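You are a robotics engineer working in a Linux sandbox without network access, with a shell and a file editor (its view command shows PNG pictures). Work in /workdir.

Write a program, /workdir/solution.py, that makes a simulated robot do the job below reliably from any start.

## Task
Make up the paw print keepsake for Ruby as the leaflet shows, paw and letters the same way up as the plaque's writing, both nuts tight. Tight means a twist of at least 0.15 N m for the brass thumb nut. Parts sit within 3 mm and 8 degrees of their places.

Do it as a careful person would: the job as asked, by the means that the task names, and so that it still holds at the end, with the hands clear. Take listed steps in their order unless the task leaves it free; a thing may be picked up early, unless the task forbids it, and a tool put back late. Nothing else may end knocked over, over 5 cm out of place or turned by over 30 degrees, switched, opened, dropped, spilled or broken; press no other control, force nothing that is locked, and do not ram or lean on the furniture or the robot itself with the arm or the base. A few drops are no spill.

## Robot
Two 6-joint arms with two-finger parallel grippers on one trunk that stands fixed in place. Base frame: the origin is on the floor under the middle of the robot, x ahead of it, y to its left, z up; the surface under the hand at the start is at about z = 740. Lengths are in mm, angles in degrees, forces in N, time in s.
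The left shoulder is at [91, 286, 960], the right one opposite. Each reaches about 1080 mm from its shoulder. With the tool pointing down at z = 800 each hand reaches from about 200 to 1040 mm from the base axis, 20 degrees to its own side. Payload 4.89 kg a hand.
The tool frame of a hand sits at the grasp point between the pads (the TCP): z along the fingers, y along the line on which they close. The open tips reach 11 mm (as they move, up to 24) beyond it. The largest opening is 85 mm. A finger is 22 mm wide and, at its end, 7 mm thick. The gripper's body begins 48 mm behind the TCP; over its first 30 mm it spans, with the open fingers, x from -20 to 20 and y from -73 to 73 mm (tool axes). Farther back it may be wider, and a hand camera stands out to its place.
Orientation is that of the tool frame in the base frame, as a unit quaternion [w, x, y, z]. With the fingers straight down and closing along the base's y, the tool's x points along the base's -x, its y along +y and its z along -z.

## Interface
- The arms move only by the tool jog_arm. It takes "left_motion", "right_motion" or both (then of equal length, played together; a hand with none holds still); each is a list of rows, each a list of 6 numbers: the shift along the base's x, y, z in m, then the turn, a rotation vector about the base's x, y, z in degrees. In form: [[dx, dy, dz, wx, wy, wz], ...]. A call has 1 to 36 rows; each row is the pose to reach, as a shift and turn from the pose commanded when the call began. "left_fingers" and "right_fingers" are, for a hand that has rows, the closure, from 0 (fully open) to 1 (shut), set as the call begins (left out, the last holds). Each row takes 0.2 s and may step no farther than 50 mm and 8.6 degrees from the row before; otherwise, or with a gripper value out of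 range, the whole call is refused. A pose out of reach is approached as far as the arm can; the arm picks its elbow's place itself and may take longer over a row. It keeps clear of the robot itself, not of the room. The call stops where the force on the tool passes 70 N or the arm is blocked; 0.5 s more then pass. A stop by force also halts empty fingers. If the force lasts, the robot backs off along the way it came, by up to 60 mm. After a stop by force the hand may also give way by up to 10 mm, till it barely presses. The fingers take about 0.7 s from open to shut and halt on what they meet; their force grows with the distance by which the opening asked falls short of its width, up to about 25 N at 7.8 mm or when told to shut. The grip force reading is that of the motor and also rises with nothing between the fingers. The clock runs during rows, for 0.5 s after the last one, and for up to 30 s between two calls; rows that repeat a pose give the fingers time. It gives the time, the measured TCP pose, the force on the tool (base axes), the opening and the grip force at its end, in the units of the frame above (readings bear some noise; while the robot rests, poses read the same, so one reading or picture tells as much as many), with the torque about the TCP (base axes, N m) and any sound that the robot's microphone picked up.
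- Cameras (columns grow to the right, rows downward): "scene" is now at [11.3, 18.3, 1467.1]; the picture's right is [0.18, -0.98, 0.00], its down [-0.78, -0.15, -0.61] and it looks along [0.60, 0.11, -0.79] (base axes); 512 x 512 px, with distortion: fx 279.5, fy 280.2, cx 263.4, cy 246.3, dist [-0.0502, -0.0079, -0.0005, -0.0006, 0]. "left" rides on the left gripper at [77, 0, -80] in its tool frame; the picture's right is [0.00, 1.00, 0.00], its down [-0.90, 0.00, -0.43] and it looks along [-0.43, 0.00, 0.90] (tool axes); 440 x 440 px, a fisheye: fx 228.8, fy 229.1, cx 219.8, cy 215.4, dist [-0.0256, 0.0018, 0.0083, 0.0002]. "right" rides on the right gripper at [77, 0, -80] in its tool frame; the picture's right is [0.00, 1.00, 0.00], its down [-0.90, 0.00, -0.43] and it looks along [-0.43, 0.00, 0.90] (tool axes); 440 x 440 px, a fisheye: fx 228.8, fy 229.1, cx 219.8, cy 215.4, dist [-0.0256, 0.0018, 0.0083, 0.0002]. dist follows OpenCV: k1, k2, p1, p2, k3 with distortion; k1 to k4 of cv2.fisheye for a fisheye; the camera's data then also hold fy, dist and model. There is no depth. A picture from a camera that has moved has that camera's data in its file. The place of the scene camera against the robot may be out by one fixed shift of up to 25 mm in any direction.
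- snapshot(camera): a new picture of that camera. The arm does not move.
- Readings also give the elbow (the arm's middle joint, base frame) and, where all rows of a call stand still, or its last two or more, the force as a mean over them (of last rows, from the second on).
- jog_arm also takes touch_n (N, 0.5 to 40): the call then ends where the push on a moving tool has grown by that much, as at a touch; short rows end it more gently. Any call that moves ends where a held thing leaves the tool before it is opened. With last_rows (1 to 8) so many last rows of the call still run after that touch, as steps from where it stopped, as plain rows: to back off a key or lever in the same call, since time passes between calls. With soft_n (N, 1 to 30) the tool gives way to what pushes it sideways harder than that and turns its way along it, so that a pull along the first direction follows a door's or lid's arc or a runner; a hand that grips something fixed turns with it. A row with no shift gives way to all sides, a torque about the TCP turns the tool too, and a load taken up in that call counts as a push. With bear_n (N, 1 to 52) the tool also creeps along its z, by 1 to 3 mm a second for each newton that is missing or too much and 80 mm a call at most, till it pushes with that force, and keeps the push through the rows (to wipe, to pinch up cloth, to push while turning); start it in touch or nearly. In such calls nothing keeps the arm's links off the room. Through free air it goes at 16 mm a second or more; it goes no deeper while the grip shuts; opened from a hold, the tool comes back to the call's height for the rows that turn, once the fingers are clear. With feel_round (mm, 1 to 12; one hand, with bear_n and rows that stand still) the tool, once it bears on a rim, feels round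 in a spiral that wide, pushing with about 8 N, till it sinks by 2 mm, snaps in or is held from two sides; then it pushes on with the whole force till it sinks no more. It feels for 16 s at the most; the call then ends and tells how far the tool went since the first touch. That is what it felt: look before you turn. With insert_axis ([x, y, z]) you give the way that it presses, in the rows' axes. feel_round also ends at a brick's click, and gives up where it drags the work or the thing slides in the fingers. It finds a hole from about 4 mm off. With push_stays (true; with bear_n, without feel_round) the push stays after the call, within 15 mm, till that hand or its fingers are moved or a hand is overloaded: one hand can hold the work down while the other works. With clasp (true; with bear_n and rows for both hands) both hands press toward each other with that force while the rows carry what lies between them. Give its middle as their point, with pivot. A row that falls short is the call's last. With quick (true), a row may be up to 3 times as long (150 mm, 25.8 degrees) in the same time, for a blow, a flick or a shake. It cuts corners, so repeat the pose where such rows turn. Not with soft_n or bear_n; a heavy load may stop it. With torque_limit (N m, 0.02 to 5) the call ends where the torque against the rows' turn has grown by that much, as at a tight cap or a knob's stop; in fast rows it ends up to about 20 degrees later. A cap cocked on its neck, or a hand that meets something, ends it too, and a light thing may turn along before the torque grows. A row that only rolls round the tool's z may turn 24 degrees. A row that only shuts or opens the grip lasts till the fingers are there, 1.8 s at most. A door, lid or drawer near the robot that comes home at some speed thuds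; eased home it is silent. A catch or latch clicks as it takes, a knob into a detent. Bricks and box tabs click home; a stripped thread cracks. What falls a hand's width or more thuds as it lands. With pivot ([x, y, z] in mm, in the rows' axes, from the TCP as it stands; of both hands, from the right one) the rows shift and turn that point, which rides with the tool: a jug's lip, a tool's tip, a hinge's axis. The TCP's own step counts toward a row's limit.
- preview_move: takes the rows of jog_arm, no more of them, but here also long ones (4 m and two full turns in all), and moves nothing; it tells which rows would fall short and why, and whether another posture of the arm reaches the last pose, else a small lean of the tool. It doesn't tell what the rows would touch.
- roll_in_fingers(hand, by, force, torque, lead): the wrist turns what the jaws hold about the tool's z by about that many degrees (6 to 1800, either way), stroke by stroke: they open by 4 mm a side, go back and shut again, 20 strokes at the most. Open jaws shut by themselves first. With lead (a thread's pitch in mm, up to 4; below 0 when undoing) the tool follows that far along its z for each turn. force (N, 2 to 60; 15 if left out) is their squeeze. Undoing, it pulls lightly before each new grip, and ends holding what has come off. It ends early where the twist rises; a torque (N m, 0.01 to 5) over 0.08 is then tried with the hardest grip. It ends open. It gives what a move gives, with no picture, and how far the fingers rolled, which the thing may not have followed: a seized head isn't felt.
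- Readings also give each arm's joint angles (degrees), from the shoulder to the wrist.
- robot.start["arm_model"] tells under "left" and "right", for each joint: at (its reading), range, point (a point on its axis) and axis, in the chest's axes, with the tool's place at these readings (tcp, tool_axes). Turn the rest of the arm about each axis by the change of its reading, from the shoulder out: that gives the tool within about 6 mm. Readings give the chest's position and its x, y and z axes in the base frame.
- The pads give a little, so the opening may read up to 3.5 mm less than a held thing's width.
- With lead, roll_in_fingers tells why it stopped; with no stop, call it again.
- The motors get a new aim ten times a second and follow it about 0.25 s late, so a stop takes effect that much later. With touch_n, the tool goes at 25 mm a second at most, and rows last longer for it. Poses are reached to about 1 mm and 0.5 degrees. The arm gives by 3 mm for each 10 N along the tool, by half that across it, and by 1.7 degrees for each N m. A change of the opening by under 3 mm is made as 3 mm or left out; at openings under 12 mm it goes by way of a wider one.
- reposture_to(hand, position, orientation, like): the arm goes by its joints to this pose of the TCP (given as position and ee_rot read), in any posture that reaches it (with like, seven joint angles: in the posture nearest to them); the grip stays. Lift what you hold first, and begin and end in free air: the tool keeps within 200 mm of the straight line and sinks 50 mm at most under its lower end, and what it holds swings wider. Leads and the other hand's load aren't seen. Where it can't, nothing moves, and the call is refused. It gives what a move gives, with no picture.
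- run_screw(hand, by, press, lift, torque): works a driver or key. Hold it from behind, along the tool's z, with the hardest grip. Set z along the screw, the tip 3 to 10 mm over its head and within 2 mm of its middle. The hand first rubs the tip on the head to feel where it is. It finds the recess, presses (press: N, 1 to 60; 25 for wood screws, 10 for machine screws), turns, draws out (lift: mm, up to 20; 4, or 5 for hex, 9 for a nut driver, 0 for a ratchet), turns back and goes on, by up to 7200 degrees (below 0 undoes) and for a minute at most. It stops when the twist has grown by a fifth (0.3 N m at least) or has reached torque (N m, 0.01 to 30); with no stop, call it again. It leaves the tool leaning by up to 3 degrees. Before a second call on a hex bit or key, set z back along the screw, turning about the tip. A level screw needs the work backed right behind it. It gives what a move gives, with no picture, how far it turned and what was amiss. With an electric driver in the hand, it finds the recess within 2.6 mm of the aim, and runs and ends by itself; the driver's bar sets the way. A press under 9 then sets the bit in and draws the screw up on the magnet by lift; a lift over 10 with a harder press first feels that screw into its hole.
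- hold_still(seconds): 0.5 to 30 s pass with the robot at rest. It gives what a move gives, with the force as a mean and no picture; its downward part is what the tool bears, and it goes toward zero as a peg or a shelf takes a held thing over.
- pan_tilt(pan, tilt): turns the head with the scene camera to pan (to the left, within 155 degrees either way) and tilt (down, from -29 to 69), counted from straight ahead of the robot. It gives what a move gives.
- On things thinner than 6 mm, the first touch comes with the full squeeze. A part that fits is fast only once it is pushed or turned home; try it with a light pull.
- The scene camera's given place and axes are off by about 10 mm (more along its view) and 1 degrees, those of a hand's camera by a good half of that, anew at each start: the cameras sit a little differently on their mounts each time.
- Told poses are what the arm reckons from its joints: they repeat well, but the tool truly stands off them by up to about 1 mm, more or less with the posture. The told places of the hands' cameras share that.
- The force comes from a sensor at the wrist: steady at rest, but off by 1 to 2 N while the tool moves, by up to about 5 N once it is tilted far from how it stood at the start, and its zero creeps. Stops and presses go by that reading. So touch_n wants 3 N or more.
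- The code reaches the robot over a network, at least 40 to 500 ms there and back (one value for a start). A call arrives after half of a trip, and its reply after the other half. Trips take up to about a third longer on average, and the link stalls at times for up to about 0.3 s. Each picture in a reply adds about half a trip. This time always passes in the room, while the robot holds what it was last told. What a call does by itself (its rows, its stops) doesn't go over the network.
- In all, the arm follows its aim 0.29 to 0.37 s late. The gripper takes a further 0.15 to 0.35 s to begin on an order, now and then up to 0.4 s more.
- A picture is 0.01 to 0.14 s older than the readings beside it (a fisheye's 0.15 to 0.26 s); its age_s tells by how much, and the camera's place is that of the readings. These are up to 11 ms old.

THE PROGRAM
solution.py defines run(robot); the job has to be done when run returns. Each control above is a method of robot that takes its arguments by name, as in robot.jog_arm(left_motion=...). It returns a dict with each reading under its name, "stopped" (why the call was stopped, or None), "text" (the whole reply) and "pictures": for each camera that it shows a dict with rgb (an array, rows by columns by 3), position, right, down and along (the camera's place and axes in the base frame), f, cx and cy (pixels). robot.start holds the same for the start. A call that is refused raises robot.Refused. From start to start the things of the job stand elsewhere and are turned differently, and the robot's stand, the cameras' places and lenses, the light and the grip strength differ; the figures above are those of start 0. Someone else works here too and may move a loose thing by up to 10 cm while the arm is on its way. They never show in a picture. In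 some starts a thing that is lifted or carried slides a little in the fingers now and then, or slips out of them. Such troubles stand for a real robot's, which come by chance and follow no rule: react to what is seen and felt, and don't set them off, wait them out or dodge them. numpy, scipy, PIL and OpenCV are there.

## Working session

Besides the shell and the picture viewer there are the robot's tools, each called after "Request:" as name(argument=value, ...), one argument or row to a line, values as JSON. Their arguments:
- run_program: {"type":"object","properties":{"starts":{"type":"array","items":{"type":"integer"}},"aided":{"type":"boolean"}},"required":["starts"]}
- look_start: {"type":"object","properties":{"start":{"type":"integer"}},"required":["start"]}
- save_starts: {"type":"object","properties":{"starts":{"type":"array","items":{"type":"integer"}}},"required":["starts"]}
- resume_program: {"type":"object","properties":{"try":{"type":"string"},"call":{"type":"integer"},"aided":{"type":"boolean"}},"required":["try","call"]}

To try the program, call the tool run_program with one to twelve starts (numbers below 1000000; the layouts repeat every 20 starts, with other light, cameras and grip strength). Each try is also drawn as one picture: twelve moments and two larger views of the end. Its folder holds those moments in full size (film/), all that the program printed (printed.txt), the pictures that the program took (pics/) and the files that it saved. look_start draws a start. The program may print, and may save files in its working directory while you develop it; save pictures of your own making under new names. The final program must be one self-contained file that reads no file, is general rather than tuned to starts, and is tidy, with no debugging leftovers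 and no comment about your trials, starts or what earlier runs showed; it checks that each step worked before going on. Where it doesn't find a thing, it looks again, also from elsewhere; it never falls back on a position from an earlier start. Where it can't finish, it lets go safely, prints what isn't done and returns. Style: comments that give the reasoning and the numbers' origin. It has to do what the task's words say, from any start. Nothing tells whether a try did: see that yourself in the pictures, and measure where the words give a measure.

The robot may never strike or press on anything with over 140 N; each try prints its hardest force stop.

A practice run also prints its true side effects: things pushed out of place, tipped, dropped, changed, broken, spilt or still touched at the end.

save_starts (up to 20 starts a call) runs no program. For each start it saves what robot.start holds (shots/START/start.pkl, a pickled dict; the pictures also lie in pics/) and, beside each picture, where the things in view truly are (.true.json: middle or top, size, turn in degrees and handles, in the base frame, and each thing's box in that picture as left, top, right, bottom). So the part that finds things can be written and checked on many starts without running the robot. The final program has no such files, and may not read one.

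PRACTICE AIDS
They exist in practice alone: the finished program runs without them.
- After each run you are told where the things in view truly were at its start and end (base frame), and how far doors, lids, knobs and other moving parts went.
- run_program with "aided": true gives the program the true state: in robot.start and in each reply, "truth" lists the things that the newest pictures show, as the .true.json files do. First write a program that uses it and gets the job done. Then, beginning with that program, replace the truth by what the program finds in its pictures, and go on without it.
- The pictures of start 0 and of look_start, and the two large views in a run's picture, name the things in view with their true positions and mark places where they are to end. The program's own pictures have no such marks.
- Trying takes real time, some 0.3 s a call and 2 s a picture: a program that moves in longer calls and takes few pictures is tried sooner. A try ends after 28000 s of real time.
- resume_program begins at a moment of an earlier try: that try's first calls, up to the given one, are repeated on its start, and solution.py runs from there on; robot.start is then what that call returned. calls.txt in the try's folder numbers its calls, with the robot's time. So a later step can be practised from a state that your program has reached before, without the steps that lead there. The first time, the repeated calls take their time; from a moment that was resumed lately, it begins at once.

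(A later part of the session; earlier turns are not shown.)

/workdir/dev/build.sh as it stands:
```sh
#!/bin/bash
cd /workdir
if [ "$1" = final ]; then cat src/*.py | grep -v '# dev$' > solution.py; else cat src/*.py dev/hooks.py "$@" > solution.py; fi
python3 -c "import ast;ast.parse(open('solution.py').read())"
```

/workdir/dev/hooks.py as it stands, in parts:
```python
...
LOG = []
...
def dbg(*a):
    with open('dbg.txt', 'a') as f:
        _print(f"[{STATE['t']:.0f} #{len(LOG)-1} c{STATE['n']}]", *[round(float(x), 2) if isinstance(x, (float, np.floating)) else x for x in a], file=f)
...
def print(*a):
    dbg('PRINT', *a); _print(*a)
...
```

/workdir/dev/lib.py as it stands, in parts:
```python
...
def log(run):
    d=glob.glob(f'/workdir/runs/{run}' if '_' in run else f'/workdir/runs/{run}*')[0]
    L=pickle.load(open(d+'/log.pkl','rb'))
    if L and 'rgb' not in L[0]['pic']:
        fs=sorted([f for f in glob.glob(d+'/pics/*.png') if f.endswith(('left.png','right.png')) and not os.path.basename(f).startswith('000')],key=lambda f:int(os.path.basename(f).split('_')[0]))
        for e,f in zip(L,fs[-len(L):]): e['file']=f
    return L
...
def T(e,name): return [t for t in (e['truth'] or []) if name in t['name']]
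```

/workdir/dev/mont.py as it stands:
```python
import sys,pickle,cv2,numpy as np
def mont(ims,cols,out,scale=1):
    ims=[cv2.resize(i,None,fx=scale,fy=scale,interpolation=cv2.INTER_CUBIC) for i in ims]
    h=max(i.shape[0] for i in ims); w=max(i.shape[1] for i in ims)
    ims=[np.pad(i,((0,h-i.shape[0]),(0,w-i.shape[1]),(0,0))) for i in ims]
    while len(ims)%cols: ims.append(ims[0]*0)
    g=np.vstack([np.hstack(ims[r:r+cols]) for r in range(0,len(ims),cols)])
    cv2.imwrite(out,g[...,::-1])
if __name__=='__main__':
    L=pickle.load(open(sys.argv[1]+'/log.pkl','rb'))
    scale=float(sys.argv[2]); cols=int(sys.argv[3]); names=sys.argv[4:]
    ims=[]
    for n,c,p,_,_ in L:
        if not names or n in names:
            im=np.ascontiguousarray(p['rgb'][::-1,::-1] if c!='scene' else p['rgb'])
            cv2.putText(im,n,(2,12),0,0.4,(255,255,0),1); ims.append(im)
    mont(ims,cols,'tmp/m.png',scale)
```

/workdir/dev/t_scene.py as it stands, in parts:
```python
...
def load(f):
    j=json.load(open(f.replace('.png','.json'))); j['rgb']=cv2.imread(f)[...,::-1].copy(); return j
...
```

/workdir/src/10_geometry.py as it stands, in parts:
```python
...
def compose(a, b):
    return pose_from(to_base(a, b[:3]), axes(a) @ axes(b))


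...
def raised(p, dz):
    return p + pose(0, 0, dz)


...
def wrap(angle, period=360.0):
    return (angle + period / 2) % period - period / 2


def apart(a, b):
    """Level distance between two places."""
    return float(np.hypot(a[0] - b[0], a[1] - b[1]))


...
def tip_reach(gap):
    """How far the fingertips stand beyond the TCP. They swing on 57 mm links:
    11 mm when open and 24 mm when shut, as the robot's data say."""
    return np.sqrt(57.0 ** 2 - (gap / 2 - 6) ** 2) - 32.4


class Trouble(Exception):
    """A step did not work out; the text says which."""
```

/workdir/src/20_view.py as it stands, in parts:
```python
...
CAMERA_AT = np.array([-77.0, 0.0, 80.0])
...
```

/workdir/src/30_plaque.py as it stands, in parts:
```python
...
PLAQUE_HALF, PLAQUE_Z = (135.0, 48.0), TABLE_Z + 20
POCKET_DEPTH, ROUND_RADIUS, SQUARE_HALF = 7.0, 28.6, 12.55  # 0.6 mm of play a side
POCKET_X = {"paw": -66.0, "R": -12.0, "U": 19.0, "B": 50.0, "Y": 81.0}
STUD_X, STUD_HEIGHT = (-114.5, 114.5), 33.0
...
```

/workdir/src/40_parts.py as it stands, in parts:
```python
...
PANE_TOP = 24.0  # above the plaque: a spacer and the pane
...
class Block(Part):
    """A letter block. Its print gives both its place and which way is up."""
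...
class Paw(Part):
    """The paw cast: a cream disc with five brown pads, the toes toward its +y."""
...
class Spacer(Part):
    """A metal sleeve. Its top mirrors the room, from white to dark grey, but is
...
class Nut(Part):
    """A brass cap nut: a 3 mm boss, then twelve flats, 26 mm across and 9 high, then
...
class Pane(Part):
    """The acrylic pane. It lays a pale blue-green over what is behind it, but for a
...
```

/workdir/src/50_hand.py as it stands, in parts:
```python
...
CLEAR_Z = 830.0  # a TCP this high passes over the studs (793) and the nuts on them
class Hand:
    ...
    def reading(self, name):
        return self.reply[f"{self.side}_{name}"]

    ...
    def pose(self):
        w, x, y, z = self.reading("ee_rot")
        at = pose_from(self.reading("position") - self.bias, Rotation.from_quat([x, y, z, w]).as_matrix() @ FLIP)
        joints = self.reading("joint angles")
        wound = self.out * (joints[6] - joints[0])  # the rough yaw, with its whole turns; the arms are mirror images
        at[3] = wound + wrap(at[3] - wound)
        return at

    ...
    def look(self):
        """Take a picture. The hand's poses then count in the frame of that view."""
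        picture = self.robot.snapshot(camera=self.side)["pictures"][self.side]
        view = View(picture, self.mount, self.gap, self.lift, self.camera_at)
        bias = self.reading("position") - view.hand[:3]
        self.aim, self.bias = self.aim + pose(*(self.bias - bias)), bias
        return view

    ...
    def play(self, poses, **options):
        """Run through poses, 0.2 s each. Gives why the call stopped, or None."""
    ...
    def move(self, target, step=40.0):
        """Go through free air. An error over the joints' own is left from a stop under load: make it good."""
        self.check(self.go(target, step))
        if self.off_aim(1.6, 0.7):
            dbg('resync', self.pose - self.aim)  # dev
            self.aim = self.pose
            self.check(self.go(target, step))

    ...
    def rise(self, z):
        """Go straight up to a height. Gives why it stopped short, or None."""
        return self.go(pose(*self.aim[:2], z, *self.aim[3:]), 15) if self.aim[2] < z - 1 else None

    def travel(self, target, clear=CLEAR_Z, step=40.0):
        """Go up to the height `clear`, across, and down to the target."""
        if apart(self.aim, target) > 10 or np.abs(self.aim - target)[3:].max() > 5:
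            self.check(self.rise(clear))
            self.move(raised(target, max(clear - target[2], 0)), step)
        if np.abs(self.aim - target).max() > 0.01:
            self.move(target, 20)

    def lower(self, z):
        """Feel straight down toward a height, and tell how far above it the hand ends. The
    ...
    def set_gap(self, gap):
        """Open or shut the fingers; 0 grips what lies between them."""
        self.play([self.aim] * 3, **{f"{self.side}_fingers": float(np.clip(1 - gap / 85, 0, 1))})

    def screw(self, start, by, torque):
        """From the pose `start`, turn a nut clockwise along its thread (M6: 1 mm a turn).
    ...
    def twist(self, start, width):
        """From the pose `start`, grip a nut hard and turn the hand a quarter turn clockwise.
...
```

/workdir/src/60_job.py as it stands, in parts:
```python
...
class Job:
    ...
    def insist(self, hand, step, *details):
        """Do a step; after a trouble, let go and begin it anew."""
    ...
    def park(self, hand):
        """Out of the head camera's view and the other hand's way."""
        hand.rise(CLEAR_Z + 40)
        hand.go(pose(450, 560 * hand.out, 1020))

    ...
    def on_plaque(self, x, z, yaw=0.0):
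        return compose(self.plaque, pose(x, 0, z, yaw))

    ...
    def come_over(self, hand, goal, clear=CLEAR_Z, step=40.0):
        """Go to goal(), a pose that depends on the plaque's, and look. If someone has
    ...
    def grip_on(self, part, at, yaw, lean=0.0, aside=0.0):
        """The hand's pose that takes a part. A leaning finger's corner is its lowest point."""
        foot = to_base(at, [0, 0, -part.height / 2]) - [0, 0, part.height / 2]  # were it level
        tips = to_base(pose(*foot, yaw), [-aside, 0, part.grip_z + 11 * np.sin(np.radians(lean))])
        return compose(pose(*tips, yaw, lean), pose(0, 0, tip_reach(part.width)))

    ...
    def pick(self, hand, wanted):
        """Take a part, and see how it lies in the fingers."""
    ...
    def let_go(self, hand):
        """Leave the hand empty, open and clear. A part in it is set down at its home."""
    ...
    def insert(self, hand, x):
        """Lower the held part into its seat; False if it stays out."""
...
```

```bash
cd /workdir; ls runs/*/exp.txt; for f in runs/*/exp.txt; do echo "== $f"; cut -c1-170 $f | head -40; done; tail -3 dev/exp_twist2.py
```

```text
runs/025_start43/exp.txt
runs/026_start43/exp.txt
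runs/027_start43/exp.txt
runs/028_start43/exp.txt
runs/029_start43/exp.txt
== runs/025_start43/exp.txt
start 963.5 tq -0.01 Fz 0.6 z 810.0 gap 42.3 q7 -92.6 nut 87.0 [784.0, 798.0] -91.0 None  {}
grip 965.5 tq 0.01 Fz 1.0 z 810.1 gap 26.9 q7 -92.6 nut 87.0 [784.0, 798.0] -91.0 None  {}
pre 968.8 tq 0.08 Fz 0.8 z 810.1 gap 26.2 q7 -74.9 nut 86.0 [784.0, 798.0] -91.0 None  {}
step0 970.1 tq 0.12 Fz 0.4 z 810.1 gap 25.9 q7 -73.9 nut 86.0 [784.0, 798.0] -91.0 None  {}
step1 971.4 tq 0.13 Fz 0.7 z 810.1 gap 25.9 q7 -73.0 nut 86.0 [784.0, 798.0] -91.0 None  {}
step2 972.6 tq 0.18 Fz 0.8 z 810.1 gap 25.9 q7 -71.9 nut 85.0 [784.0, 798.0] -91.0 None  {}
step3 973.9 tq 0.18 Fz 1.0 z 810.1 gap 25.9 q7 -71.1 nut 85.0 [784.0, 798.0] -91.0 None  {}
step4 975.2 tq 0.21 Fz 0.4 z 810.1 gap 25.9 q7 -69.9 nut 84.0 [784.0, 798.0] -91.0 None  {}
step5 976.5 tq 0.22 Fz 0.7 z 810.0 gap 26.2 q7 -69.2 nut 84.0 [784.0, 798.0] -91.0 None  {}
step6 977.7 tq 0.19 Fz 0.2 z 810.0 gap 26.2 q7 -68.0 nut 83.0 [784.0, 798.0] -91.0 None  {}
step7 979.0 tq 0.24 Fz 0.4 z 810.0 gap 26.2 q7 -67.0 nut 82.0 [784.0, 798.0] -91.0 None  {}
step8 980.3 tq 0.21 Fz 0.6 z 810.0 gap 26.2 q7 -66.0 nut 81.0 [784.0, 798.0] -91.0 None  {}
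step9 981.5 tq 0.03 Fz -0.1 z 809.9 gap 26.2 q7 -64.9 nut 80.0 [784.0, 798.0] -91.0 None  {}
step10 982.8 tq 0.02 Fz 0.3 z 809.9 gap 26.2 q7 -63.9 nut 79.0 [784.0, 798.0] -91.0 None  {}
step11 984.1 tq 0.03 Fz 0.2 z 809.9 gap 26.2 q7 -62.6 nut 78.0 [784.0, 798.0] -91.0 None  {}
step12 985.4 tq 0.03 Fz 0.9 z 809.9 gap 26.2 q7 -61.7 nut 77.0 [784.0, 798.0] -91.0 None  {}
step13 986.6 tq 0.01 Fz 0.6 z 809.9 gap 26.2 q7 -60.7 nut 76.0 [784.0, 798.0] -91.0 None  {}
step14 987.9 tq 0.03 Fz 0.4 z 809.9 gap 26.2 q7 -59.8 nut 75.0 [784.0, 798.0] -91.0 None  {}
step15 989.2 tq 0.13 Fz 0.2 z 809.9 gap 26.2 q7 -58.9 nut 74.0 [784.0, 798.0] -91.0 None  {}
step16 990.5 tq 0.3 Fz 1.5 z 809.9 gap 26.2 q7 -58.0 nut 74.0 [784.0, 798.0] -91.0 None  {}
step17 991.7 tq 0.04 Fz 0.5 z 809.9 gap 26.2 q7 -56.7 nut 73.0 [784.0, 798.0] -91.0 None  {}
step18 993.0 tq 0.03 Fz 0.6 z 809.9 gap 26.2 q7 -55.7 nut 72.0 [784.0, 798.0] -91.0 None  {}
step19 994.3 tq 0.03 Fz 1.0 z 809.9 gap 26.2 q7 -54.8 nut 71.0 [784.0, 798.0] -91.0 None  {}
step20 995.5 tq 0.02 Fz 0.6 z 809.9 gap 26.2 q7 -53.8 nut 70.0 [784.0, 798.0] -91.0 None  {}
step21 996.8 tq 0.05 Fz 0.3 z 809.9 gap 26.2 q7 -52.8 nut 69.0 [784.0, 798.0] -91.0 None  {}
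step22 998.1 tq 0.04 Fz 0.0 z 809.9 gap 26.2 q7 -51.6 nut 67.0 [784.0, 798.0] -91.0 None  {}
step23 999.3 tq 0.02 Fz -0.2 z 809.8 gap 26.2 q7 -50.7 nut 66.0 [784.0, 798.0] -91.0 None  {}
limit0.06 1001.8 tq 0.04 Fz 0.4 z 809.8 gap 26.2 q7 -42.9 nut 59.0 [784.0, 798.0] -91.0 None  {}
limit0.1 1004.2 tq 0.05 Fz 0.4 z 809.8 gap 26.2 q7 -34.8 nut 50.0 [784.0, 798.0] -91.0 None  {}
limit0.14 1006.7 tq 0.04 Fz 0.2 z 809.8 gap 26.2 q7 -26.6 nut 42.0 [784.0, 798.0] -91.0 None  {}
limit0.18 1009.2 tq 0.04 Fz 0.2 z 809.7 gap 26.2 q7 -19.0 nut 34.0 [784.0, 798.0] -91.0 None  {}
limit0.06 1011.6 tq 0.06 Fz 0.5 z 809.8 gap 26.2 q7 -15.3 nut 31.0 [784.0, 798.0] -91.0 None stopped in row 5 (right hand): the torque grew by  {'stopped in row 5 (right 
limit0.1 1012.6 tq -0.06 Fz 0.3 z 809.7 gap 26.2 q7 -15.1 nut 30.0 [784.0, 798.0] -91.0 None stopped in row 2 (right hand): the torque grew by  {'stopped in row 2 (right 
limit0.14 1013.8 tq -0.08 Fz -0.3 z 809.6 gap 26.2 q7 -15.0 nut 30.0 [784.0, 798.0] -91.0 None stopped in row 2 (right hand): the torque grew by  {'stopped in row 2 (righ
limit0.18 1014.9 tq -0.08 Fz 0.4 z 809.5 gap 26.2 q7 -14.9 nut 30.0 [784.0, 798.0] -91.0 None stopped in row 3 (right hand): the torque grew by  {'stopped in row 3 (right
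limit0.06 1016.0 tq -0.05 Fz 0.3 z 809.4 gap 26.2 q7 -14.7 nut 29.0 [784.0, 798.0] -92.0 None stopped in row 3 (right hand): the torque grew by  {'stopped in row 3 (right
limit0.1 1017.1 tq -0.07 Fz 0.3 z 809.4 gap 26.2 q7 -14.5 nut 29.0 [784.0, 798.0] -92.0 None stopped in row 3 (right hand): the torque grew by  {'stopped in row 3 (right 
limit0.14 1018.3 tq -0.05 Fz 1.3 z 809.3 gap 26.2 q7 -14.4 nut 29.0 [784.0, 798.0] -92.0 None stopped in row 3 (right hand): the torque grew by  {'stopped in row 3 (right
limit0.18 1019.5 tq -0.11 Fz 0.5 z 809.2 gap 26.2 q7 -14.0 nut 29.0 [784.0, 798.0] -92.0 None stopped in row 3 (right hand): the torque grew by  {'stopped in row 3 (right
limit0.06 1020.6 tq -0.04 Fz 0.3 z 809.2 gap 26.2 q7 -13.9 nut 29.0 [784.0, 798.0] -92.0 None stopped in row 3 (right hand): the torque grew by  {'stopped in row 3 (right
== runs/026_start43/exp.txt
0 (65.0, 784.0, -91.0) [11, 10, 1, 13, 21, 2, 18, 3, 3, 4, 2, 6, 6, 6, 8, 7, 6, 9] 26.9
1 (129.0, 784.0, -91.0) [19, 14, 8, -2, 21, 7, 5, 8, 7, 7, 7, 7, 9, 9, 8, 12, 9, 10] 26.2
2 (205.0, 784.0, -92.0) [11, 6, 12, 12, 12, 14, 11, 14, 17, 14, 15, 17, 16, 15, 18, 18, 4, 2] 26.9
3 (207.0, 783.0, -92.0) [7, -2, 17, 11, 21, 13, 8, 3, 9, 29, 21, 15, 7, 4, 11, 29, 20, 16] 26.9
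4 (207.0, 783.0, -92.0) [8, 3, 12, 30, 15, 11, 9, 4, 11, 30, 22, 16, 10, 4, 9, 30, 21, 16] 26.9
5 (207.0, 783.0, -91.0) [8, 3, 13, 30, 17, 16, 7, 3, 9, 30, 20, 15, 9, 3, 9, 30, 20, 13] 26.9
6 (207.0, 783.0, -91.0) [3, 4, 12, 30, 10, 14, 10, 4, 8, 26, 21, 15, 7, 1, 9, 30, 21, 16] 26.9
7 (207.0, 783.0, -92.0) [9, 4, 10, 29, 22, 15, 10, 4, 10, 29, 20, 15, 9, 3, 9, 29, 20, 15] 26.9
8 (207.0, 783.0, -92.0) [9, 3, 10, 28, 21, 14, 9, 4, 7, 26, 18, 13, 9, 2, 9, 30, 19, 12] 26.9
== runs/027_start43/exp.txt
0 1 (68.0, 784.0, -91.0) [14, 8, 0, 14, 21, 2, 2, 3, 5, 6, 2, 7, 4, 4, 5, 7, 9, 8] 26.2
1 1 (157.0, 784.0, -91.0) [6, 7, 7, 8, 9, 7, 7, 11, 8, 9, 10, 7, 10, 13, 11, 11, 11, 13] 26.2
2 1 (207.0, 783.0, -92.0) [6, 13, 15, 16, 15, 16, 17, 15, 10, 8, -1, 12, 18, 18, 19, 22, 21, 15] 26.9
3 -1 (136.0, 784.0, -90.0) [-13, 8, -16, -8, -25, -18, -15, -17, -15, -14, -14, -14, -14, -12, -15, -15, -12, -12] 26.2
4 -1 (46.0, 784.0, -90.0) [-10, -12, -12, -12, -12, -13, -10, -10, -9, -11, -7, -9, -9, -9, -8, -7, -7, -8] 26.2
5 -1 (-45.0, 784.0, -90.0) [-4, -6, -7, -7, -7, -7, -6, -7, -6, -6, -6, -6, -6, -4, -4, -5, -5, -5] 26.2
6 -1 (-135.0, 784.0, -90.0) [-4, -5, -4, -6, -5, -5, -5, -6, -5, -5, -5, -5, -5, -5, -4, -5, -4, -4] 26.2
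7 1 (-45.0, 784.0, -90.0) [0, 0, 0, -1, 0, -1, 0, -1, 0, 0, 0, 0, -1, 1, -1, -2, -1, -1] 26.2
8 1 (39.0, 784.0, -91.0) [-2, -2, 0, 0, -1, 0, 0, 6, 9, 16, 23, 2, 1, 4, 0, 3, 5, 3] 26.2
9 1 (126.0, 784.0, -92.0) [3, 2, 4, 4, 5, 5, 6, 6, 5, 7, 6, 6, 6, 8, 10, 8, 9, 8] 26.2
10 1 (188.0, 784.0, -92.0) [8, 10, 10, 10, 12, 14, 13, 12, 11, 12, 13, 14, 15, 9, 5, -2, 13, 16] 26.2
11 1 (206.0, 783.0, -91.0) [9, 17, 15, 23, 17, 8, 5, -3, 15, 23, 17, 9, 5, -6, 14, 23, 19, 11] 26.9
12 1 (206.0, 783.0, -91.0) [1, -3, 19, 22, 16, 10, 4, -4, 17, 22, 18, 12, 6, -7, 14, 22, 18, 10] 26.9
== runs/028_start43/exp.txt
0 1 (15.0, 784.0, -92.0) [10, 7, -1, 16, 19, 16, 20, 17, 15, 11, 0, 16, 21, 22, 19, 10, 5, 3] 26.2
1 1 (21.0, 784.0, -92.0) [26, 17, 22, 15, 10, 0, 15, 21, 19, 17, 10, 7, 9, 18, 21, 17, 12, 7] 26.9
2 1 (26.0, 784.0, -92.0) [0, 19, 18, 13, 15, 10, 4, 14, 17, 17, 16, 9, 4, 6, 23, 16, 20, 13] 26.9
3 1 (30.0, 784.0, -92.0) [9, -1, 23, 21, 20, 14, 10, -2, 19, 25, 19, 17, 9, 6, 12, 24, 24, 15] 26.9
4 -1 (23.0, 784.0, -91.0) [-10, 2, -18, -20, -24, -17, -11, -10, -5, -24, -21, -17, -14, -10, -2, -13, -22, -23] 26.9
5 -1 (18.0, 784.0, -91.0) [-12, -10, -4, -10, -23, -20, -19, -15, -9, 1, -15, -20, -19, -13, -12, -7, -11, -20] 26.2
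6 1 (22.0, 784.0, -92.0) [20, 17, 22, 18, 13, 7, 4, 22, 19, 20, 12, 7, 1, 20, 16, 17, 14, 9] 26.9
7 1 (27.0, 784.0, -92.0) [-1, 18, 22, 21, 16, 12, 6, 10, 25, 18, 17, 13, 7, 3, 21, 20, 21, 14] 26.9
8 1 (31.0, 784.0, -92.0) [10, -2, 17, 21, 22, 17, 10, 4, 13, 21, 21, 18, 12, 6, 7, 25, 14, 21] 26.9
9 1 (35.0, 784.0, -92.0) [15, 8, -3, 22, 23, 20, 13, 9, 0, 17, 23, 18, 16, 10, 6, 13, 24, 20] 26.9
== runs/029_start43/exp.txt
yaw 88.7 [638.7  69.6 827.3] [  0.3 -36.6]
[639.0, 32.9, 810.2] [0.9, 0.7, -0.2]
left 1 {'right': 208.0, 'left': 11.0} [11, 8, 0, 15, 20, 27, 20, 18, 13, 7, 8, 23]
right -1 {'right': 206.0, 'left': 11.0} [-10, -3, -12, -32, -24, -19, -14, -7, -10, -31, -24, -21, -15, -8, -8, -25, -25, -22]
left 1 {'right': 206.0, 'left': 12.0} [22, 15, 13, 8, -1, 19, 22, 17, 13, 9, -1, 16]
right -1 {'right': 205.0, 'left': 12.0} [-9, -5, -6, -21, -22, -17, -14, -6, -3, -22, -26, -21, -13, -8, 2, -20, -26, -20]
left 1 {'right': 205.0, 'left': 13.0} [24, 23, 19, 10, 2, 20, 25, 22, 19, 13, 8, 16]
right -1 {'right': 204.0, 'left': 13.0} [-13, -8, 0, -22, -22, -22, -13, -8, -1, -18, -29, -22, -15, -10, 0, -17, -27, -19]
left 1 {'right': 204.0, 'left': 16.0} [30, 21, 20, 11, 7, 10, 29, 22, 20, 14, 9, 9, 25, 22, 21, 11, 6, 3]
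left 1 {'right': 204.0, 'left': 16.0} [22, 22, 19, 13, 10, 0]
right 1 {'right': 204.0, 'left': 16.0} [6, 8, 30, 25, 20, 13, 8, 5, 26, 27, 19, 13, 5, 7, 28, 25, 20, 13]
right 1 {'right': 204.0, 'left': 16.0} [8, 6, 30, 26, 20, 14, 9, 7, 29, 26, 20, 13, 7, 6, 28, 25, 20, 13]
left 1 {'right': 204.0, 'left': 19.0} [23, 30, 19, 16, 10, 3, 13, 26, 23, 19, 11, 7, 12, 27, 22, 17, 10, 7]
right 1 {'right': 203.0, 'left': 18.0} [5, 11, 27, 22, 20, 12, 9, 4, 27, 23, 19, 14, 8, 4, 27, 26, 18, 13]
left 1 {'right': 204.0, 'left': 26.0} [12, 21, 28, 19, 14, 11, 6, 8, 24, 19, 15, 10, 6, 5, 23, 24, 16, 13]
right 1 {'right': 204.0, 'left': 26.0} [3, 11, 29, 27, 19, 15, 10, 3, 26, 23, 17, 15, 9, 1, 26, 23, 18, 15]
left 1 {'right': 203.0, 'left': 28.0} [7, 10, 21, 22, 20, 13, 9, 2, 15, 27, 21, 16, 10, 6, 13, 27, 20, 15]
        jog(side,[0]*3,1-31/85)
        nuts()
        print(side,s,tot,tq,file=out,flush=True)
```

```bash
cd /workdir; cat > dev/exp_bare.py <<'EOF'


def nut_state(job, hand, x):
    hand.look(); tr = LOG[-1]['truth']
    p = [t for t in tr if 'plaque' in t['name']][0]
    seat = job.on_plaque(x, 30)
    ns = [t for t in tr if 'thumb' in t['name']]
    t = min(ns, key=lambda t: apart(t['centre'], seat))
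    return t['yaw'] - p['yaw'], t['foot_top_z'], t['centre'], p['yaw']

def gather(self):
    self.insist(self.left, self.survey); self.insist(self.left, self.bring_plaque); self.park(self.left)
    self.insist(self.right, self.calibrate)
    hand, helper, nut, x = self.right, self.left, Nut(), STUD_X[1]
    self.pick(hand, nut)
    if not any(self.insert(hand, x) for _ in range(3)): raise Trouble('no')
    dbg('STATE', *nut_state(self, hand, x))
    hand.part = None
    low = pose(*compose(hand.pose, hand.held)[:2], PLAQUE_Z + PANE_TOP + 3 + tip_reach(nut.width), hand.aim[3])
    hand.screw(hand.aim, 180, 0.1); dbg('STATE', *nut_state(self, hand, x))
    for by in (720, 720, 360):
        hand.set_gap(nut.width + 15)
        hand.screw(low, by, 0.1); dbg('STATE', *nut_state(self, hand, x))
    hand.move(low); hand.rise(CLEAR_Z + 40); self.park(hand)
    self.come_over(helper, lambda: self.on_plaque(0, 100, helper.yaw + 90))
    wall, middle = PLAQUE_HALF[1] - SQUARE_HALF, (PLAQUE_HALF[1] + SQUARE_HALF) / 2
    g = compose(self.plaque, pose(POCKET_X['R'], middle, tip_reach(wall) - 5, 0))
    helper.set_gap(wall + 10); helper.travel(raised(g, 20)); helper.lower(g[2]); helper.set_gap(0)
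    grip = pose(*low[:3], hand.yaw + 30)
    hand.set_gap(nut.width + 16); hand.travel(raised(grip, 35), CLEAR_Z + 40); hand.move(raised(grip, 14), 20); hand.lower(grip[2])
    for k in range(12):
        hand.twist(grip, nut.width); dbg('STATE', *nut_state(self, hand, x))
Job.run = gather
EOF
dev/build.sh dev/exp_bare.py
```

```text
(no output)
```

Request:
run_program(
  starts=[360],
  aided=true,
)

```text
start 360: the program ran to its end; ended at 792 s after 378 calls; force stops 0; side effects: none; picture: runs/043_start360/film.png
truly, at the start (base frame, mm): oak plaque middle [848.0, 162.0, 767.0], turned -7.0 degrees; paw cast middle [905.0, 520.0, 752.0], turned -90.0 degrees; red letter block middle [790.0, 420.0, 753.0], turned -82.0 degrees; yellow letter block middle [795.0, 542.0, 753.0], turned -96.0 degrees; green letter block middle [900.0, 422.0, 753.0], turned -100.0 degrees; blue letter block middle [820.0, 480.0, 753.0], turned -85.0 degrees; acrylic pane middle [901.0, -121.0, 758.0], turned -89.0 degrees; spacer sleeve middle [793.0, -27.0, 752.0], turned -89.0 degrees; spacer sleeve middle [794.0, -87.0, 752.0], turned -89.0 degrees; brass thumb nut middle [794.0, -152.0, 751.0], turned -89.0 degrees; brass thumb nut middle [795.0, -214.0, 751.0], turned -89.0 degrees; keepsake parts tray middle [839.0, -122.0, 747.0], turned -89.0 degrees; keepsake parts tray middle [850.0, 480.0, 746.0], turned -90.0 degrees
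truly, at the end (base frame, mm): oak plaque middle [571.0, 70.0, 767.0], turned -95.0 degrees; paw cast middle [905.0, 520.0, 752.0], turned -90.0 degrees; red letter block middle [790.0, 420.0, 753.0], turned -82.0 degrees; yellow letter block middle [795.0, 542.0, 753.0], turned -96.0 degrees; green letter block middle [900.0, 422.0, 753.0], turned -100.0 degrees; blue letter block middle [820.0, 480.0, 753.0], turned -85.0 degrees; acrylic pane middle [901.0, -121.0, 758.0], turned -89.0 degrees; spacer sleeve middle [793.0, -27.0, 752.0], turned -89.0 degrees; spacer sleeve middle [794.0, -87.0, 752.0], turned -89.0 degrees; brass thumb nut middle [794.0, -152.0, 751.0], turned -89.0 degrees; brass thumb nut middle [561.0, -43.0, 791.0], turned 85.0 degrees; teal t-shirt middle [684.0, 796.0, 786.0], its own corners (two of the hem, then the upper outer ends) [[641.0, 697.0, 742.0], [660.0, 730.0, 741.0], [724.0, 699.0, 770.0], [710.0, 700.0, 744.0]], the middle of its top edge [706.0, 855.0, 819.0], 13% lying open
The keepsake is made up and both nuts are tight.
```

```bash
cd /workdir; grep -E "STATE|twist|screw|PRINT|STOP" $(ls -d runs/043*)/dbg.txt | cut -d' ' -f3- | cut -c1-150
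```

```text
c72] STATE 180.0 [790.0, 804.0] [561.0, -45.0, 797.0] -90.0
c74] screw 180 0.1 [-0.75 -0.25 -0.06  0.19  0.04 -0.33] 180.0 41.3 None
c75] STATE 0.0 [789.0, 804.0] [560.0, -44.0, 797.0] -90.0
c78] screw 720 0.1 [ 0.02 -0.49 -0.69 -0.21  0.97 -0.48] 720.0 40.9 None
c79] STATE 3.0 [787.0, 802.0] [561.0, -43.0, 795.0] -92.0
c82] screw 720 0.1 [ 1.06 -0.37 -1.31 -0.38 -0.24  0.24] 720.0 40.9 None
c83] STATE 6.0 [785.0, 800.0] [562.0, -43.0, 793.0] -94.0
c86] screw 360 0.1 [ 0.24 -0.07 -1.7  -0.22  0.32 -0.16] 360.0 40.9 None
c87] STATE 7.0 [784.0, 799.0] [561.0, -43.0, 792.0] -95.0
c127] twist [2, 1, 2, 1, 2, 4, 2, 0, 1, 2, 2, 2, 0, 3, 2, 2, 2, 1] 0.0
c128] STATE -84.0 [784.0, 799.0] [562.0, -43.0, 791.0] -94.0
c149] twist [2, 2, 3, 2, 3, 2, 2, 2, 4, 3, 4, 2, 2, 5, 8, 12, 17, 9] -0.01
c150] STATE 192.0 [784.0, 798.0] [562.0, -43.0, 791.0] -95.0
c171] twist [0, 16, 19, 19, 32, 24, 20, 12, 0, 16, 32, 20, 18, 11, 2, 20, 34, 23] 0.0
c172] STATE 180.0 [784.0, 798.0] [561.0, -43.0, 791.0] -95.0
c193] twist [21, 13, 5, 17, 35, 20, 19, 13, 3, 20, 32, 21, 19, 10, 2, 18, 34, 24] -0.01
c194] STATE 180.0 [784.0, 798.0] [561.0, -43.0, 791.0] -95.0
c215] twist [10, 11, -1, 16, 34, 20, 17, 8, -1, 16, 22, 21, 15, 10, -4, 17, 31, 22] 0.01
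c216] STATE 180.0 [784.0, 798.0] [561.0, -43.0, 791.0] -95.0
c237] twist [16, 12, 5, 16, 30, 16, 13, 11, 0, 16, 33, 24, 15, 12, 1, 17, 29, 22] 0.0
c238] STATE 180.0 [784.0, 798.0] [561.0, -43.0, 791.0] -95.0
c259] twist [17, 11, 1, 11, 24, 22, 19, 11, 1, 14, 30, 21, 15, 8, -1, 19, 31, 24] 0.01
c260] STATE 180.0 [784.0, 798.0] [561.0, -43.0, 791.0] -95.0
c281] twist [17, 10, 1, 7, 26, 19, 12, 12, 1, 11, 30, 23, 15, 10, -2, 20, 30, 21] 0.01
c282] STATE 180.0 [784.0, 798.0] [561.0, -43.0, 791.0] -95.0
c303] twist [15, 6, 3, 10, 30, 20, 19, 8, 2, 13, 34, 27, 18, 12, 2, 13, 35, 25] -0.01
c304] STATE 180.0 [784.0, 798.0] [561.0, -43.0, 791.0] -95.0
c325] twist [18, 11, 0, 15, 34, 15, 16, 9, 1, 17, 33, 21, 15, 10, 1, 18, 33, 23] 0.01
c326] STATE 180.0 [784.0, 798.0] [561.0, -43.0, 791.0] -95.0
c347] twist [18, 11, 5, 14, 30, 27, 20, 11, 3, 16, 36, 18, 17, 9, 1, 21, 34, 25] -0.01
c348] STATE 180.0 [784.0, 798.0] [561.0, -43.0, 791.0] -95.0
c369] twist [18, 10, 1, 9, 24, 18, 13, 10, 0, 17, 26, 19, 12, 9, 1, 17, 27, 24] 0.01
c370] STATE 180.0 [784.0, 798.0] [561.0, -43.0, 791.0] -95.0
c370] PRINT The keepsake is made up and both nuts are tight.
```

```bash
cd /workdir; cat > dev/mkstate.py <<'EOF'
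# usage: mkstate.py RUN idx  -> tmp/state.py (restores a Job at that log entry)
import sys; sys.path.insert(0,'dev')
from lib import *
L=log(sys.argv[1]); i=int(sys.argv[2]); e=L[i]
hands={s:[x for x in L[:i+1] if x['side']==s][-1] for s in('left','right')}
f=lambda a:'np.array(%r)'%np.round(a,3).tolist()
o='\n\ndef restore(job):\n    kinds={"paw":Paw(),"spacer":Spacer(),"pane":Pane(),"nut":Nut(),**{c:Block(c) for c in "RUBY"}}\n'
o+=f'    job.plaque={f(e["plaque"])}; job.work_spot=job.plaque.copy(); job.home=job.plaque.copy()\n'
o+='    job.seated=['+','.join(f'(kinds["{k}"],{f(a)})' for k,a in e['seated'])+']\n'
for s,h in hands.items(): o+=f'    h=job.{s}; h.mount={f(h["mount"])}; h.lift={float(h["lift"])}; h.camera_at={f(h.get("told_at",CAMERA_AT))}\n'
tr=[t for x in L for t in T(x,'tray')]; l=max(tr,key=lambda t:t['centre'][1]); r=min(tr,key=lambda t:t['centre'][1])
o+=f'    job.trays={{job.left:np.array([{l["centre"]}]),job.right:np.array([{r["centre"]}])}}\n'
open('tmp/state.py','w').write(o); print('call',e['call'],e['name'],[k for k,_ in e['seated']])
EOF
python3 - <<'EOF'
import sys; sys.path.insert(0,'dev')
from lib import *
for r in ('042_start349','042_start353'):
  L=log(r); print(r)
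  for i,e in enumerate(L):
    if i>68: print(i,e['name'],e['side'],e['call'],len(e['seated']),end=' | ')
EOF
```

```text
042_start349
69 pick right 280 7 | 70 pick right 283 7 | 71 pick right 288 7 | 72 come_over right 291 7 | 73 come_over right 293 7 | 74 inspect right 306 7 | 75 find right 309 8 | 76 pick right 312 8 | 77 pick right 315 8 | 78 pick right 320 8 | 79 come_over right 324 8 | 80 gauge_nut right 329 8 | 81 come_over right 331 8 | 82 inspect right 354 8 | 83 come_over right 356 8 | 84 find_plaque right 358 8 | 85 come_over right 360 8 | 86 find right 363 9 | 87 pick right 366 9 | 88 pick right 369 9 | 89 pick right 374 9 | 90 come_over right 378 9 | 91 gauge_nut right 383 9 | 92 come_over right 385 9 | 93 inspect right 403 9 | 94 come_over right 407 10 | 95 come_over left 411 10 | 96 tighten right 420 10 | 97 come_over left 514 10 | 98 come_over right 518 10 | 99 tighten left 527 10 | 042_start353
69 come_over right 273 7 | 70 come_over right 275 7 | 71 inspect right 288 7 | 72 find right 291 8 | 73 pick right 294 8 | 74 pick right 297 8 | 75 pick right 302 8 | 76 come_over right 306 8 | 77 gauge_nut right 311 8 | 78 come_over right 313 8 | 79 inspect right 339 8 | 80 come_over right 341 8 | 81 find_plaque right 343 8 | 82 come_over right 345 8 | 83 find right 348 9 | 84 pick right 351 9 | 85 pick right 354 9 | 86 pick right 359 9 | 87 come_over right 363 9 | 88 gauge_nut right 368 9 | 89 come_over right 370 9 | 90 inspect right 393 9 | 91 come_over right 397 10 | 92 come_over left 401 10 | 93 tighten right 410 10 | 94 come_over right 588 10 | 95 come_over left 592 10 | 96 tighten right 601 10 | 97 come_over left 653 10 | 98 come_over right 657 10 | 99 tighten left 666 10 | 
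```

```bash
cd /workdir; python3 dev/mkstate.py 042_start349 94; cat > dev/exp_lib.py <<'EOF'


ANG = {}
def nuts(job):
    tr = []
    for c in ('left', 'right'): tr += job.robot.snapshot(camera=c)['truth']
    p = [t for t in tr if 'plaque' in t['name']][0]; out = []
    for side, x in (('left', STUD_X[0]), ('right', STUD_X[1])):
        ts = [t for t in tr if 'thumb' in t['name'] and apart(t['centre'], job.on_plaque(x, 0)) < 25]
        if ts:
            a = ts[0]['yaw'] - p['yaw']
            tot, last = ANG.get(side, (None, None))
            tot = (-wrap(a, 180) if tot is None else tot + wrap(last - a)); ANG[side] = (tot, a)
            out.append((side, int(tot), ts[0]['foot_top_z'][0]))
    pn = [t for t in tr if 'pane' in t['name']]
    dbg('STATE', out, pn[0]['foot_top_z'] if pn else None, p['yaw'])

def setup(self, hand, helper):
    nut = Nut()
    self.park(helper)
    self.come_over(hand, lambda: self.on_plaque(0, 100, hand.yaw + 90))
    at = self.on_plaque(-STUD_X[1] * hand.out, PANE_TOP + nut.height)
    self.park(hand)
    self.come_over(helper, lambda: self.on_plaque(0, 100, helper.yaw + 90))
    brace = self.on_plaque(77 * hand.out, Spacer.height / 2 + tip_reach(Pane.width), helper.yaw + 90)
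    helper.set_gap(Pane.width + 16); helper.travel(raised(brace, 22)); helper.lower(brace[2]); helper.set_gap(Pane.width + 3)
    grip = self.grip_on(nut, at, hand.yaw + 30)
    hand.set_gap(nut.width + 16); hand.travel(raised(grip, 35), CLEAR_Z + 40); hand.move(raised(grip, 14), 20); hand.lower(grip[2])
    return grip

def untwist(hand, start):
    start = start - pose(0, 0, 0, 90)
    hand.move(start); zero, tw = hand.reading('torque')[2], []
    hand.set_gap(0)
    for turn in range(5, 95, 5):
        hand.play([start + pose(0, 0, 0, turn)] * 2); tw.append(hand.reading('torque')[2] - zero)
    hand.set_gap(42); dbg('untwist', np.round(np.array(tw) * 100).astype(int).tolist())

def work(self, hand, plan):
    helper = self.right if hand is self.left else self.left
    grip = setup(self, hand, helper); dbg('WORK', hand.side); nuts(self)
    for s in plan:
        hand.twist(grip, 26) if s == '+' else untwist(hand, grip)
        nuts(self)
    self.let_go(hand); self.let_go(helper)
EOF
cat > dev/exp_a.py <<'EOF'
def gather(self):
    restore(self); self.left.look(); self.right.look()
    work(self, self.left, '+++++')
    work(self, self.right, '++++++')
Job.run = gather
EOF
dev/build.sh tmp/state.py dev/exp_lib.py dev/exp_a.py
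```

```text
call 407 come_over ['paw', 'R', 'U', 'B', 'Y', 'spacer', 'spacer', 'pane', 'nut', 'nut']
```

Request:
resume_program(
  try="042_start349",
  call=403,
  aided=true,
)

```text
start 349: the program ran to its end; ended at 1458 s after 309 calls; force stops 0; side effects: none; picture: runs/044_start349/film.png
truly, at the start (base frame, mm): oak plaque middle [826.0, 123.0, 767.0], turned 37.0 degrees; paw cast middle [903.0, 423.0, 752.0], turned -88.0 degrees; red letter block middle [792.0, 319.0, 753.0], turned -80.0 degrees; yellow letter block middle [792.0, 441.0, 753.0], turned -94.0 degrees; green letter block middle [901.0, 325.0, 753.0], turned -98.0 degrees; blue letter block middle [819.0, 380.0, 753.0], turned -83.0 degrees; acrylic pane middle [919.0, -198.0, 758.0], turned -89.0 degrees; spacer sleeve middle [810.0, -105.0, 752.0], turned -89.0 degrees; spacer sleeve middle [812.0, -165.0, 752.0], turned -89.0 degrees; brass thumb nut middle [813.0, -230.0, 751.0], turned -89.0 degrees; brass thumb nut middle [815.0, -292.0, 751.0], turned -89.0 degrees; keepsake parts tray middle [857.0, -199.0, 747.0], turned -89.0 degrees; keepsake parts tray middle [849.0, 381.0, 746.0], turned -88.0 degrees
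truly, at the end (base frame, mm): oak plaque middle [571.0, 66.0, 767.0], turned -97.0 degrees; paw cast middle [578.0, 132.0, 761.0], turned -62.0 degrees; red letter block middle [572.0, 78.0, 762.0], turned -97.0 degrees; yellow letter block middle [569.0, 48.0, 762.0], turned -97.0 degrees; green letter block middle [565.0, 16.0, 762.0], turned -97.0 degrees; blue letter block middle [562.0, -15.0, 762.0], turned -97.0 degrees; acrylic pane middle [571.0, 65.0, 780.0], turned -97.0 degrees; spacer sleeve middle [558.0, -48.0, 768.0], turned 103.0 degrees; spacer sleeve middle [584.0, 179.0, 768.0], turned -96.0 degrees; brass thumb nut middle [558.0, -47.0, 791.0], turned -36.0 degrees; brass thumb nut middle [585.0, 179.0, 791.0], turned 57.0 degrees; teal t-shirt middle [684.0, 696.0, 786.0], its own corners (two of the hem, then the upper outer ends) [[641.0, 597.0, 742.0], [660.0, 630.0, 741.0], [724.0, 599.0, 770.0], [710.0, 600.0, 744.0]], the middle of its top edge [706.0, 755.0, 819.0], 13% lying open
The keepsake is made up and both nuts are tight.
```

```bash
cd /workdir; grep -E "STATE|twist|screw|PRINT|STOP|WORK" $(ls -d runs/044*)/dbg.txt | cut -d' ' -f4- | cut -c1-150
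```

```text
WORK left
STATE [('left', 1, 784.0), ('right', -5, 784.0)] [776.0, 784.0] -94.0
twist [21, 24, 6, 5, 4, 3, 7, 5, 5, 6, 9, 8, 8, 7, 9, 10, 9, 11] 0.03
STATE [('left', 90, 784.0), ('right', -5, 784.0)] [776.0, 784.0] -95.0
twist [9, 9, 10, 9, 12, 11, 11, 11, 13, 14, 14, 18, 16, 14, 15, 15, 18, 19] 0.02
STATE [('left', 179, 783.0), ('right', -5, 784.0)] [775.0, 784.0] -95.0
twist [20, 20, 19, 20, 21, 23, 32, 22, 11, 25, 52, 41, 29, 21, 13, 27, 50, 43] 0.02
STATE [('left', 210, 783.0), ('right', -5, 784.0)] [775.0, 784.0] -95.0
twist [31, 23, 12, 26, 50, 42, 30, 22, 13, 25, 50, 41, 32, 22, 12, 24, 49, 41] 0.03
STATE [('left', 210, 783.0), ('right', -5, 784.0)] [775.0, 784.0] -95.0
twist [32, 22, 14, 26, 52, 43, 33, 22, 13, 25, 50, 44, 34, 23, 13, 25, 52, 41] 0.02
STATE [('left', 210, 783.0), ('right', -5, 784.0)] [775.0, 784.0] -95.0
WORK right
STATE [('left', 210, 784.0), ('right', -5, 784.0)] [776.0, 784.0] -95.0
twist [0, 16, 23, 19, 11, 18, 24, 27, 17, 23, 28, 27, 15, 22, 14, 2, 27, 20] 0.01
STATE [('left', 210, 784.0), ('right', 36, 784.0)] [776.0, 784.0] -96.0
twist [25, 24, 21, 25, 24, 10, 23, 29, 30, 18, 21, 29, 22, 8, 27, 37, 33, 22] -0.03
STATE [('left', 209, 784.0), ('right', 59, 784.0)] [776.0, 784.0] -96.0
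twist [25, 26, 16, 15, 23, 25, 21, 25, 22, 25, 15, 21, 24, 21, 19, 25, 17, 22] -0.02
STATE [('left', 209, 784.0), ('right', 78, 784.0)] [776.0, 784.0] -96.0
twist [4, 28, 28, 22, 10, 19, 23, 14, 21, 15, 29, 20, 18, 22, 16, 7, 30, 32] 0.0
STATE [('left', 208, 784.0), ('right', 94, 784.0)] [776.0, 784.0] -96.0
twist [29, 25, 17, 15, 12, 28, 25, 18, 24, 26, 15, 10, 24, 20, 20, 18, 17, 19] 0.0
STATE [('left', 207, 784.0), ('right', 106, 784.0)] [776.0, 784.0] -97.0
twist [15, 29, 34, 28, 27, 27, 21, 17, 25, 34, 31, 21, 25, 18, 20, 19, 32, 28] -0.04
STATE [('left', 206, 784.0), ('right', 119, 784.0)] [776.0, 784.0] -97.0
PRINT The keepsake is made up and both nuts are tight.
```

```bash
cd /workdir; python3 - <<'EOF'
s=open('dev/exp_lib.py').read()
s=s.replace("    dbg('STATE', out, pn[0]['foot_top_z'] if pn else None, p['yaw'])","    pw = [t['yaw'] - p['yaw'] for t in tr if 'paw' in t['name']]; sp = [t['foot_top_z'] for t in tr if 'spacer' in t['name']]\n    dbg('STATE', out, pn[0]['foot_top_z'] if pn else None, p['yaw'], 'paw', pw[:1], sp[:2])")
open('dev/exp_lib.py','w').write(s)
EOF
cat > dev/exp_a.py <<'EOF'
def gather(self):
    restore(self); self.left.look(); self.right.look()
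    work(self, self.left, '+')
    work(self, self.right, '++')
    work(self, self.left, '++')
    work(self, self.right, '++')
Job.run = gather
EOF
dev/build.sh tmp/state.py dev/exp_lib.py dev/exp_a.py; python3 - <<'EOF'
import sys,pickle; sys.path.insert(0,'dev')
L=pickle.load(open('/workdir/runs/044_start349/log.pkl','rb'))
for e in L: print(e['name'],e['side'],e['call'],[t['yaw'] for t in e['truth'] if 'paw' in t['name'] or 'plaque' in t['name']])
EOF
```

```text
gather left 1 [-94.0, -94.0]
gather right 2 [-94.0, -94.0]
come_over left 6 [-94.0, -94.0]
come_over right 10 [-94.0, -94.0]
come_over right 146 [-95.0, -94.0]
come_over left 150 [-95.0, -94.0]
```

Request:
resume_program(
  try="042_start349",
  call=403,
  aided=true,
)

```text
start 349: the program ran to its end; ended at 1447 s after 266 calls; force stops 0; side effects: none; picture: runs/045_start349/film.png
truly, at the start (base frame, mm): oak plaque middle [826.0, 123.0, 767.0], turned 37.0 degrees; paw cast middle [903.0, 423.0, 752.0], turned -88.0 degrees; red letter block middle [792.0, 319.0, 753.0], turned -80.0 degrees; yellow letter block middle [792.0, 441.0, 753.0], turned -94.0 degrees; green letter block middle [901.0, 325.0, 753.0], turned -98.0 degrees; blue letter block middle [819.0, 380.0, 753.0], turned -83.0 degrees; acrylic pane middle [919.0, -198.0, 758.0], turned -89.0 degrees; spacer sleeve middle [810.0, -105.0, 752.0], turned -89.0 degrees; spacer sleeve middle [812.0, -165.0, 752.0], turned -89.0 degrees; brass thumb nut middle [813.0, -230.0, 751.0], turned -89.0 degrees; brass thumb nut middle [815.0, -292.0, 751.0], turned -89.0 degrees; keepsake parts tray middle [857.0, -199.0, 747.0], turned -89.0 degrees; keepsake parts tray middle [849.0, 381.0, 746.0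], turned -88.0 degrees
truly, at the end (base frame, mm): oak plaque middle [571.0, 68.0, 767.0], turned -98.0 degrees; paw cast middle [578.0, 134.0, 761.0], turned -80.0 degrees; red letter block middle [572.0, 81.0, 762.0], turned -98.0 degrees; yellow letter block middle [568.0, 50.0, 762.0], turned -98.0 degrees; green letter block middle [563.0, 18.0, 762.0], turned -97.0 degrees; blue letter block middle [560.0, -13.0, 762.0], turned -97.0 degrees; acrylic pane middle [570.0, 67.0, 780.0], turned -98.0 degrees; spacer sleeve middle [556.0, -45.0, 768.0], turned 102.0 degrees; spacer sleeve middle [585.0, 181.0, 768.0], turned -96.0 degrees; brass thumb nut middle [556.0, -45.0, 791.0], turned -18.0 degrees; brass thumb nut middle [586.0, 181.0, 791.0], turned 54.0 degrees; teal t-shirt middle [684.0, 696.0, 786.0], its own corners (two of the hem, then the upper outer ends) [[641.0, 597.0, 742.0], [660.0, 630.0, 741.0], [724.0, 599.0, 770.0], [710.0, 600.0, 744.0]], the middle of its top edge [706.0, 755.0, 819.0], 13% lying open
The keepsake is made up and both nuts are tight.
```

```bash
cd /workdir; grep -E "STATE|twist|screw|PRINT|STOP|WORK" $(ls -d runs/045*)/dbg.txt | cut -d' ' -f4- | cut -c1-150
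```

```text
WORK left
STATE [('left', 1, 784.0), ('right', -5, 784.0)] [776.0, 784.0] -94.0 paw [0.0] [[760.0, 776.0], [760.0, 776.0]]
twist [14, 25, 3, 6, 3, 6, 5, 7, 6, 7, 7, 7, 8, 7, 10, 10, 8, 10] 0.03
STATE [('left', 90, 784.0), ('right', -5, 784.0)] [776.0, 784.0] -95.0 paw [1.0] [[760.0, 776.0], [760.0, 776.0]]
WORK right
STATE [('left', 90, 784.0), ('right', -5, 784.0)] [776.0, 784.0] -95.0 paw [1.0] [[760.0, 776.0], [760.0, 776.0]]
twist [10, 19, 28, 24, 14, 25, 33, 22, 30, 19, 19, 30, 38, 26, 22, 14, 26, 23] -0.02
STATE [('left', 90, 784.0), ('right', 36, 784.0)] [776.0, 784.0] -96.0 paw [1.0] [[760.0, 776.0], [760.0, 776.0]]
twist [25, 22, -6, 18, 18, 16, 11, 23, 28, 27, 25, 26, 29, 25, 22, 3, 8, 30] 0.01
STATE [('left', 89, 784.0), ('right', 68, 784.0)] [776.0, 784.0] -96.0 paw [5.0] [[760.0, 776.0], [760.0, 776.0]]
WORK left
STATE [('left', 89, 784.0), ('right', 68, 784.0)] [776.0, 784.0] -96.0 paw [5.0] [[760.0, 776.0], [760.0, 776.0]]
twist [8, 7, 10, 10, 11, 11, 10, 13, 16, 11, 14, 16, 17, 16, 18, 17, 14, 14] 0.03
STATE [('left', 178, 783.0), ('right', 68, 784.0)] [775.0, 784.0] -96.0 paw [4.0] [[760.0, 776.0], [759.0, 776.0]]
twist [26, 24, 22, 21, 22, 25, 36, 26, 15, 22, 48, 44, 36, 25, 17, 20, 48, 45] 0.01
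STATE [('left', 210, 783.0), ('right', 68, 784.0)] [775.0, 784.0] -96.0 paw [4.0] [[760.0, 776.0], [759.0, 775.0]]
WORK right
STATE [('left', 210, 784.0), ('right', 68, 784.0)] [776.0, 784.0] -96.0 paw [4.0] [[760.0, 776.0], [760.0, 776.0]]
twist [25, 25, 24, 27, 18, 18, 8, 24, 24, 26, 26, 21, 21, 12, 23, 20, 19, 22] 0.0
STATE [('left', 209, 784.0), ('right', 88, 784.0)] [776.0, 784.0] -98.0 paw [12.0] [[760.0, 776.0], [760.0, 776.0]]
twist [23, 20, 13, 18, 26, 20, 33, 26, 19, 15, 9, 25, 25, 28, 26, 20, 18, 10] 0.0
STATE [('left', 208, 784.0), ('right', 100, 784.0)] [776.0, 784.0] -98.0 paw [18.0] [[760.0, 776.0], [760.0, 776.0]]
PRINT The keepsake is made up and both nuts are tight.
```

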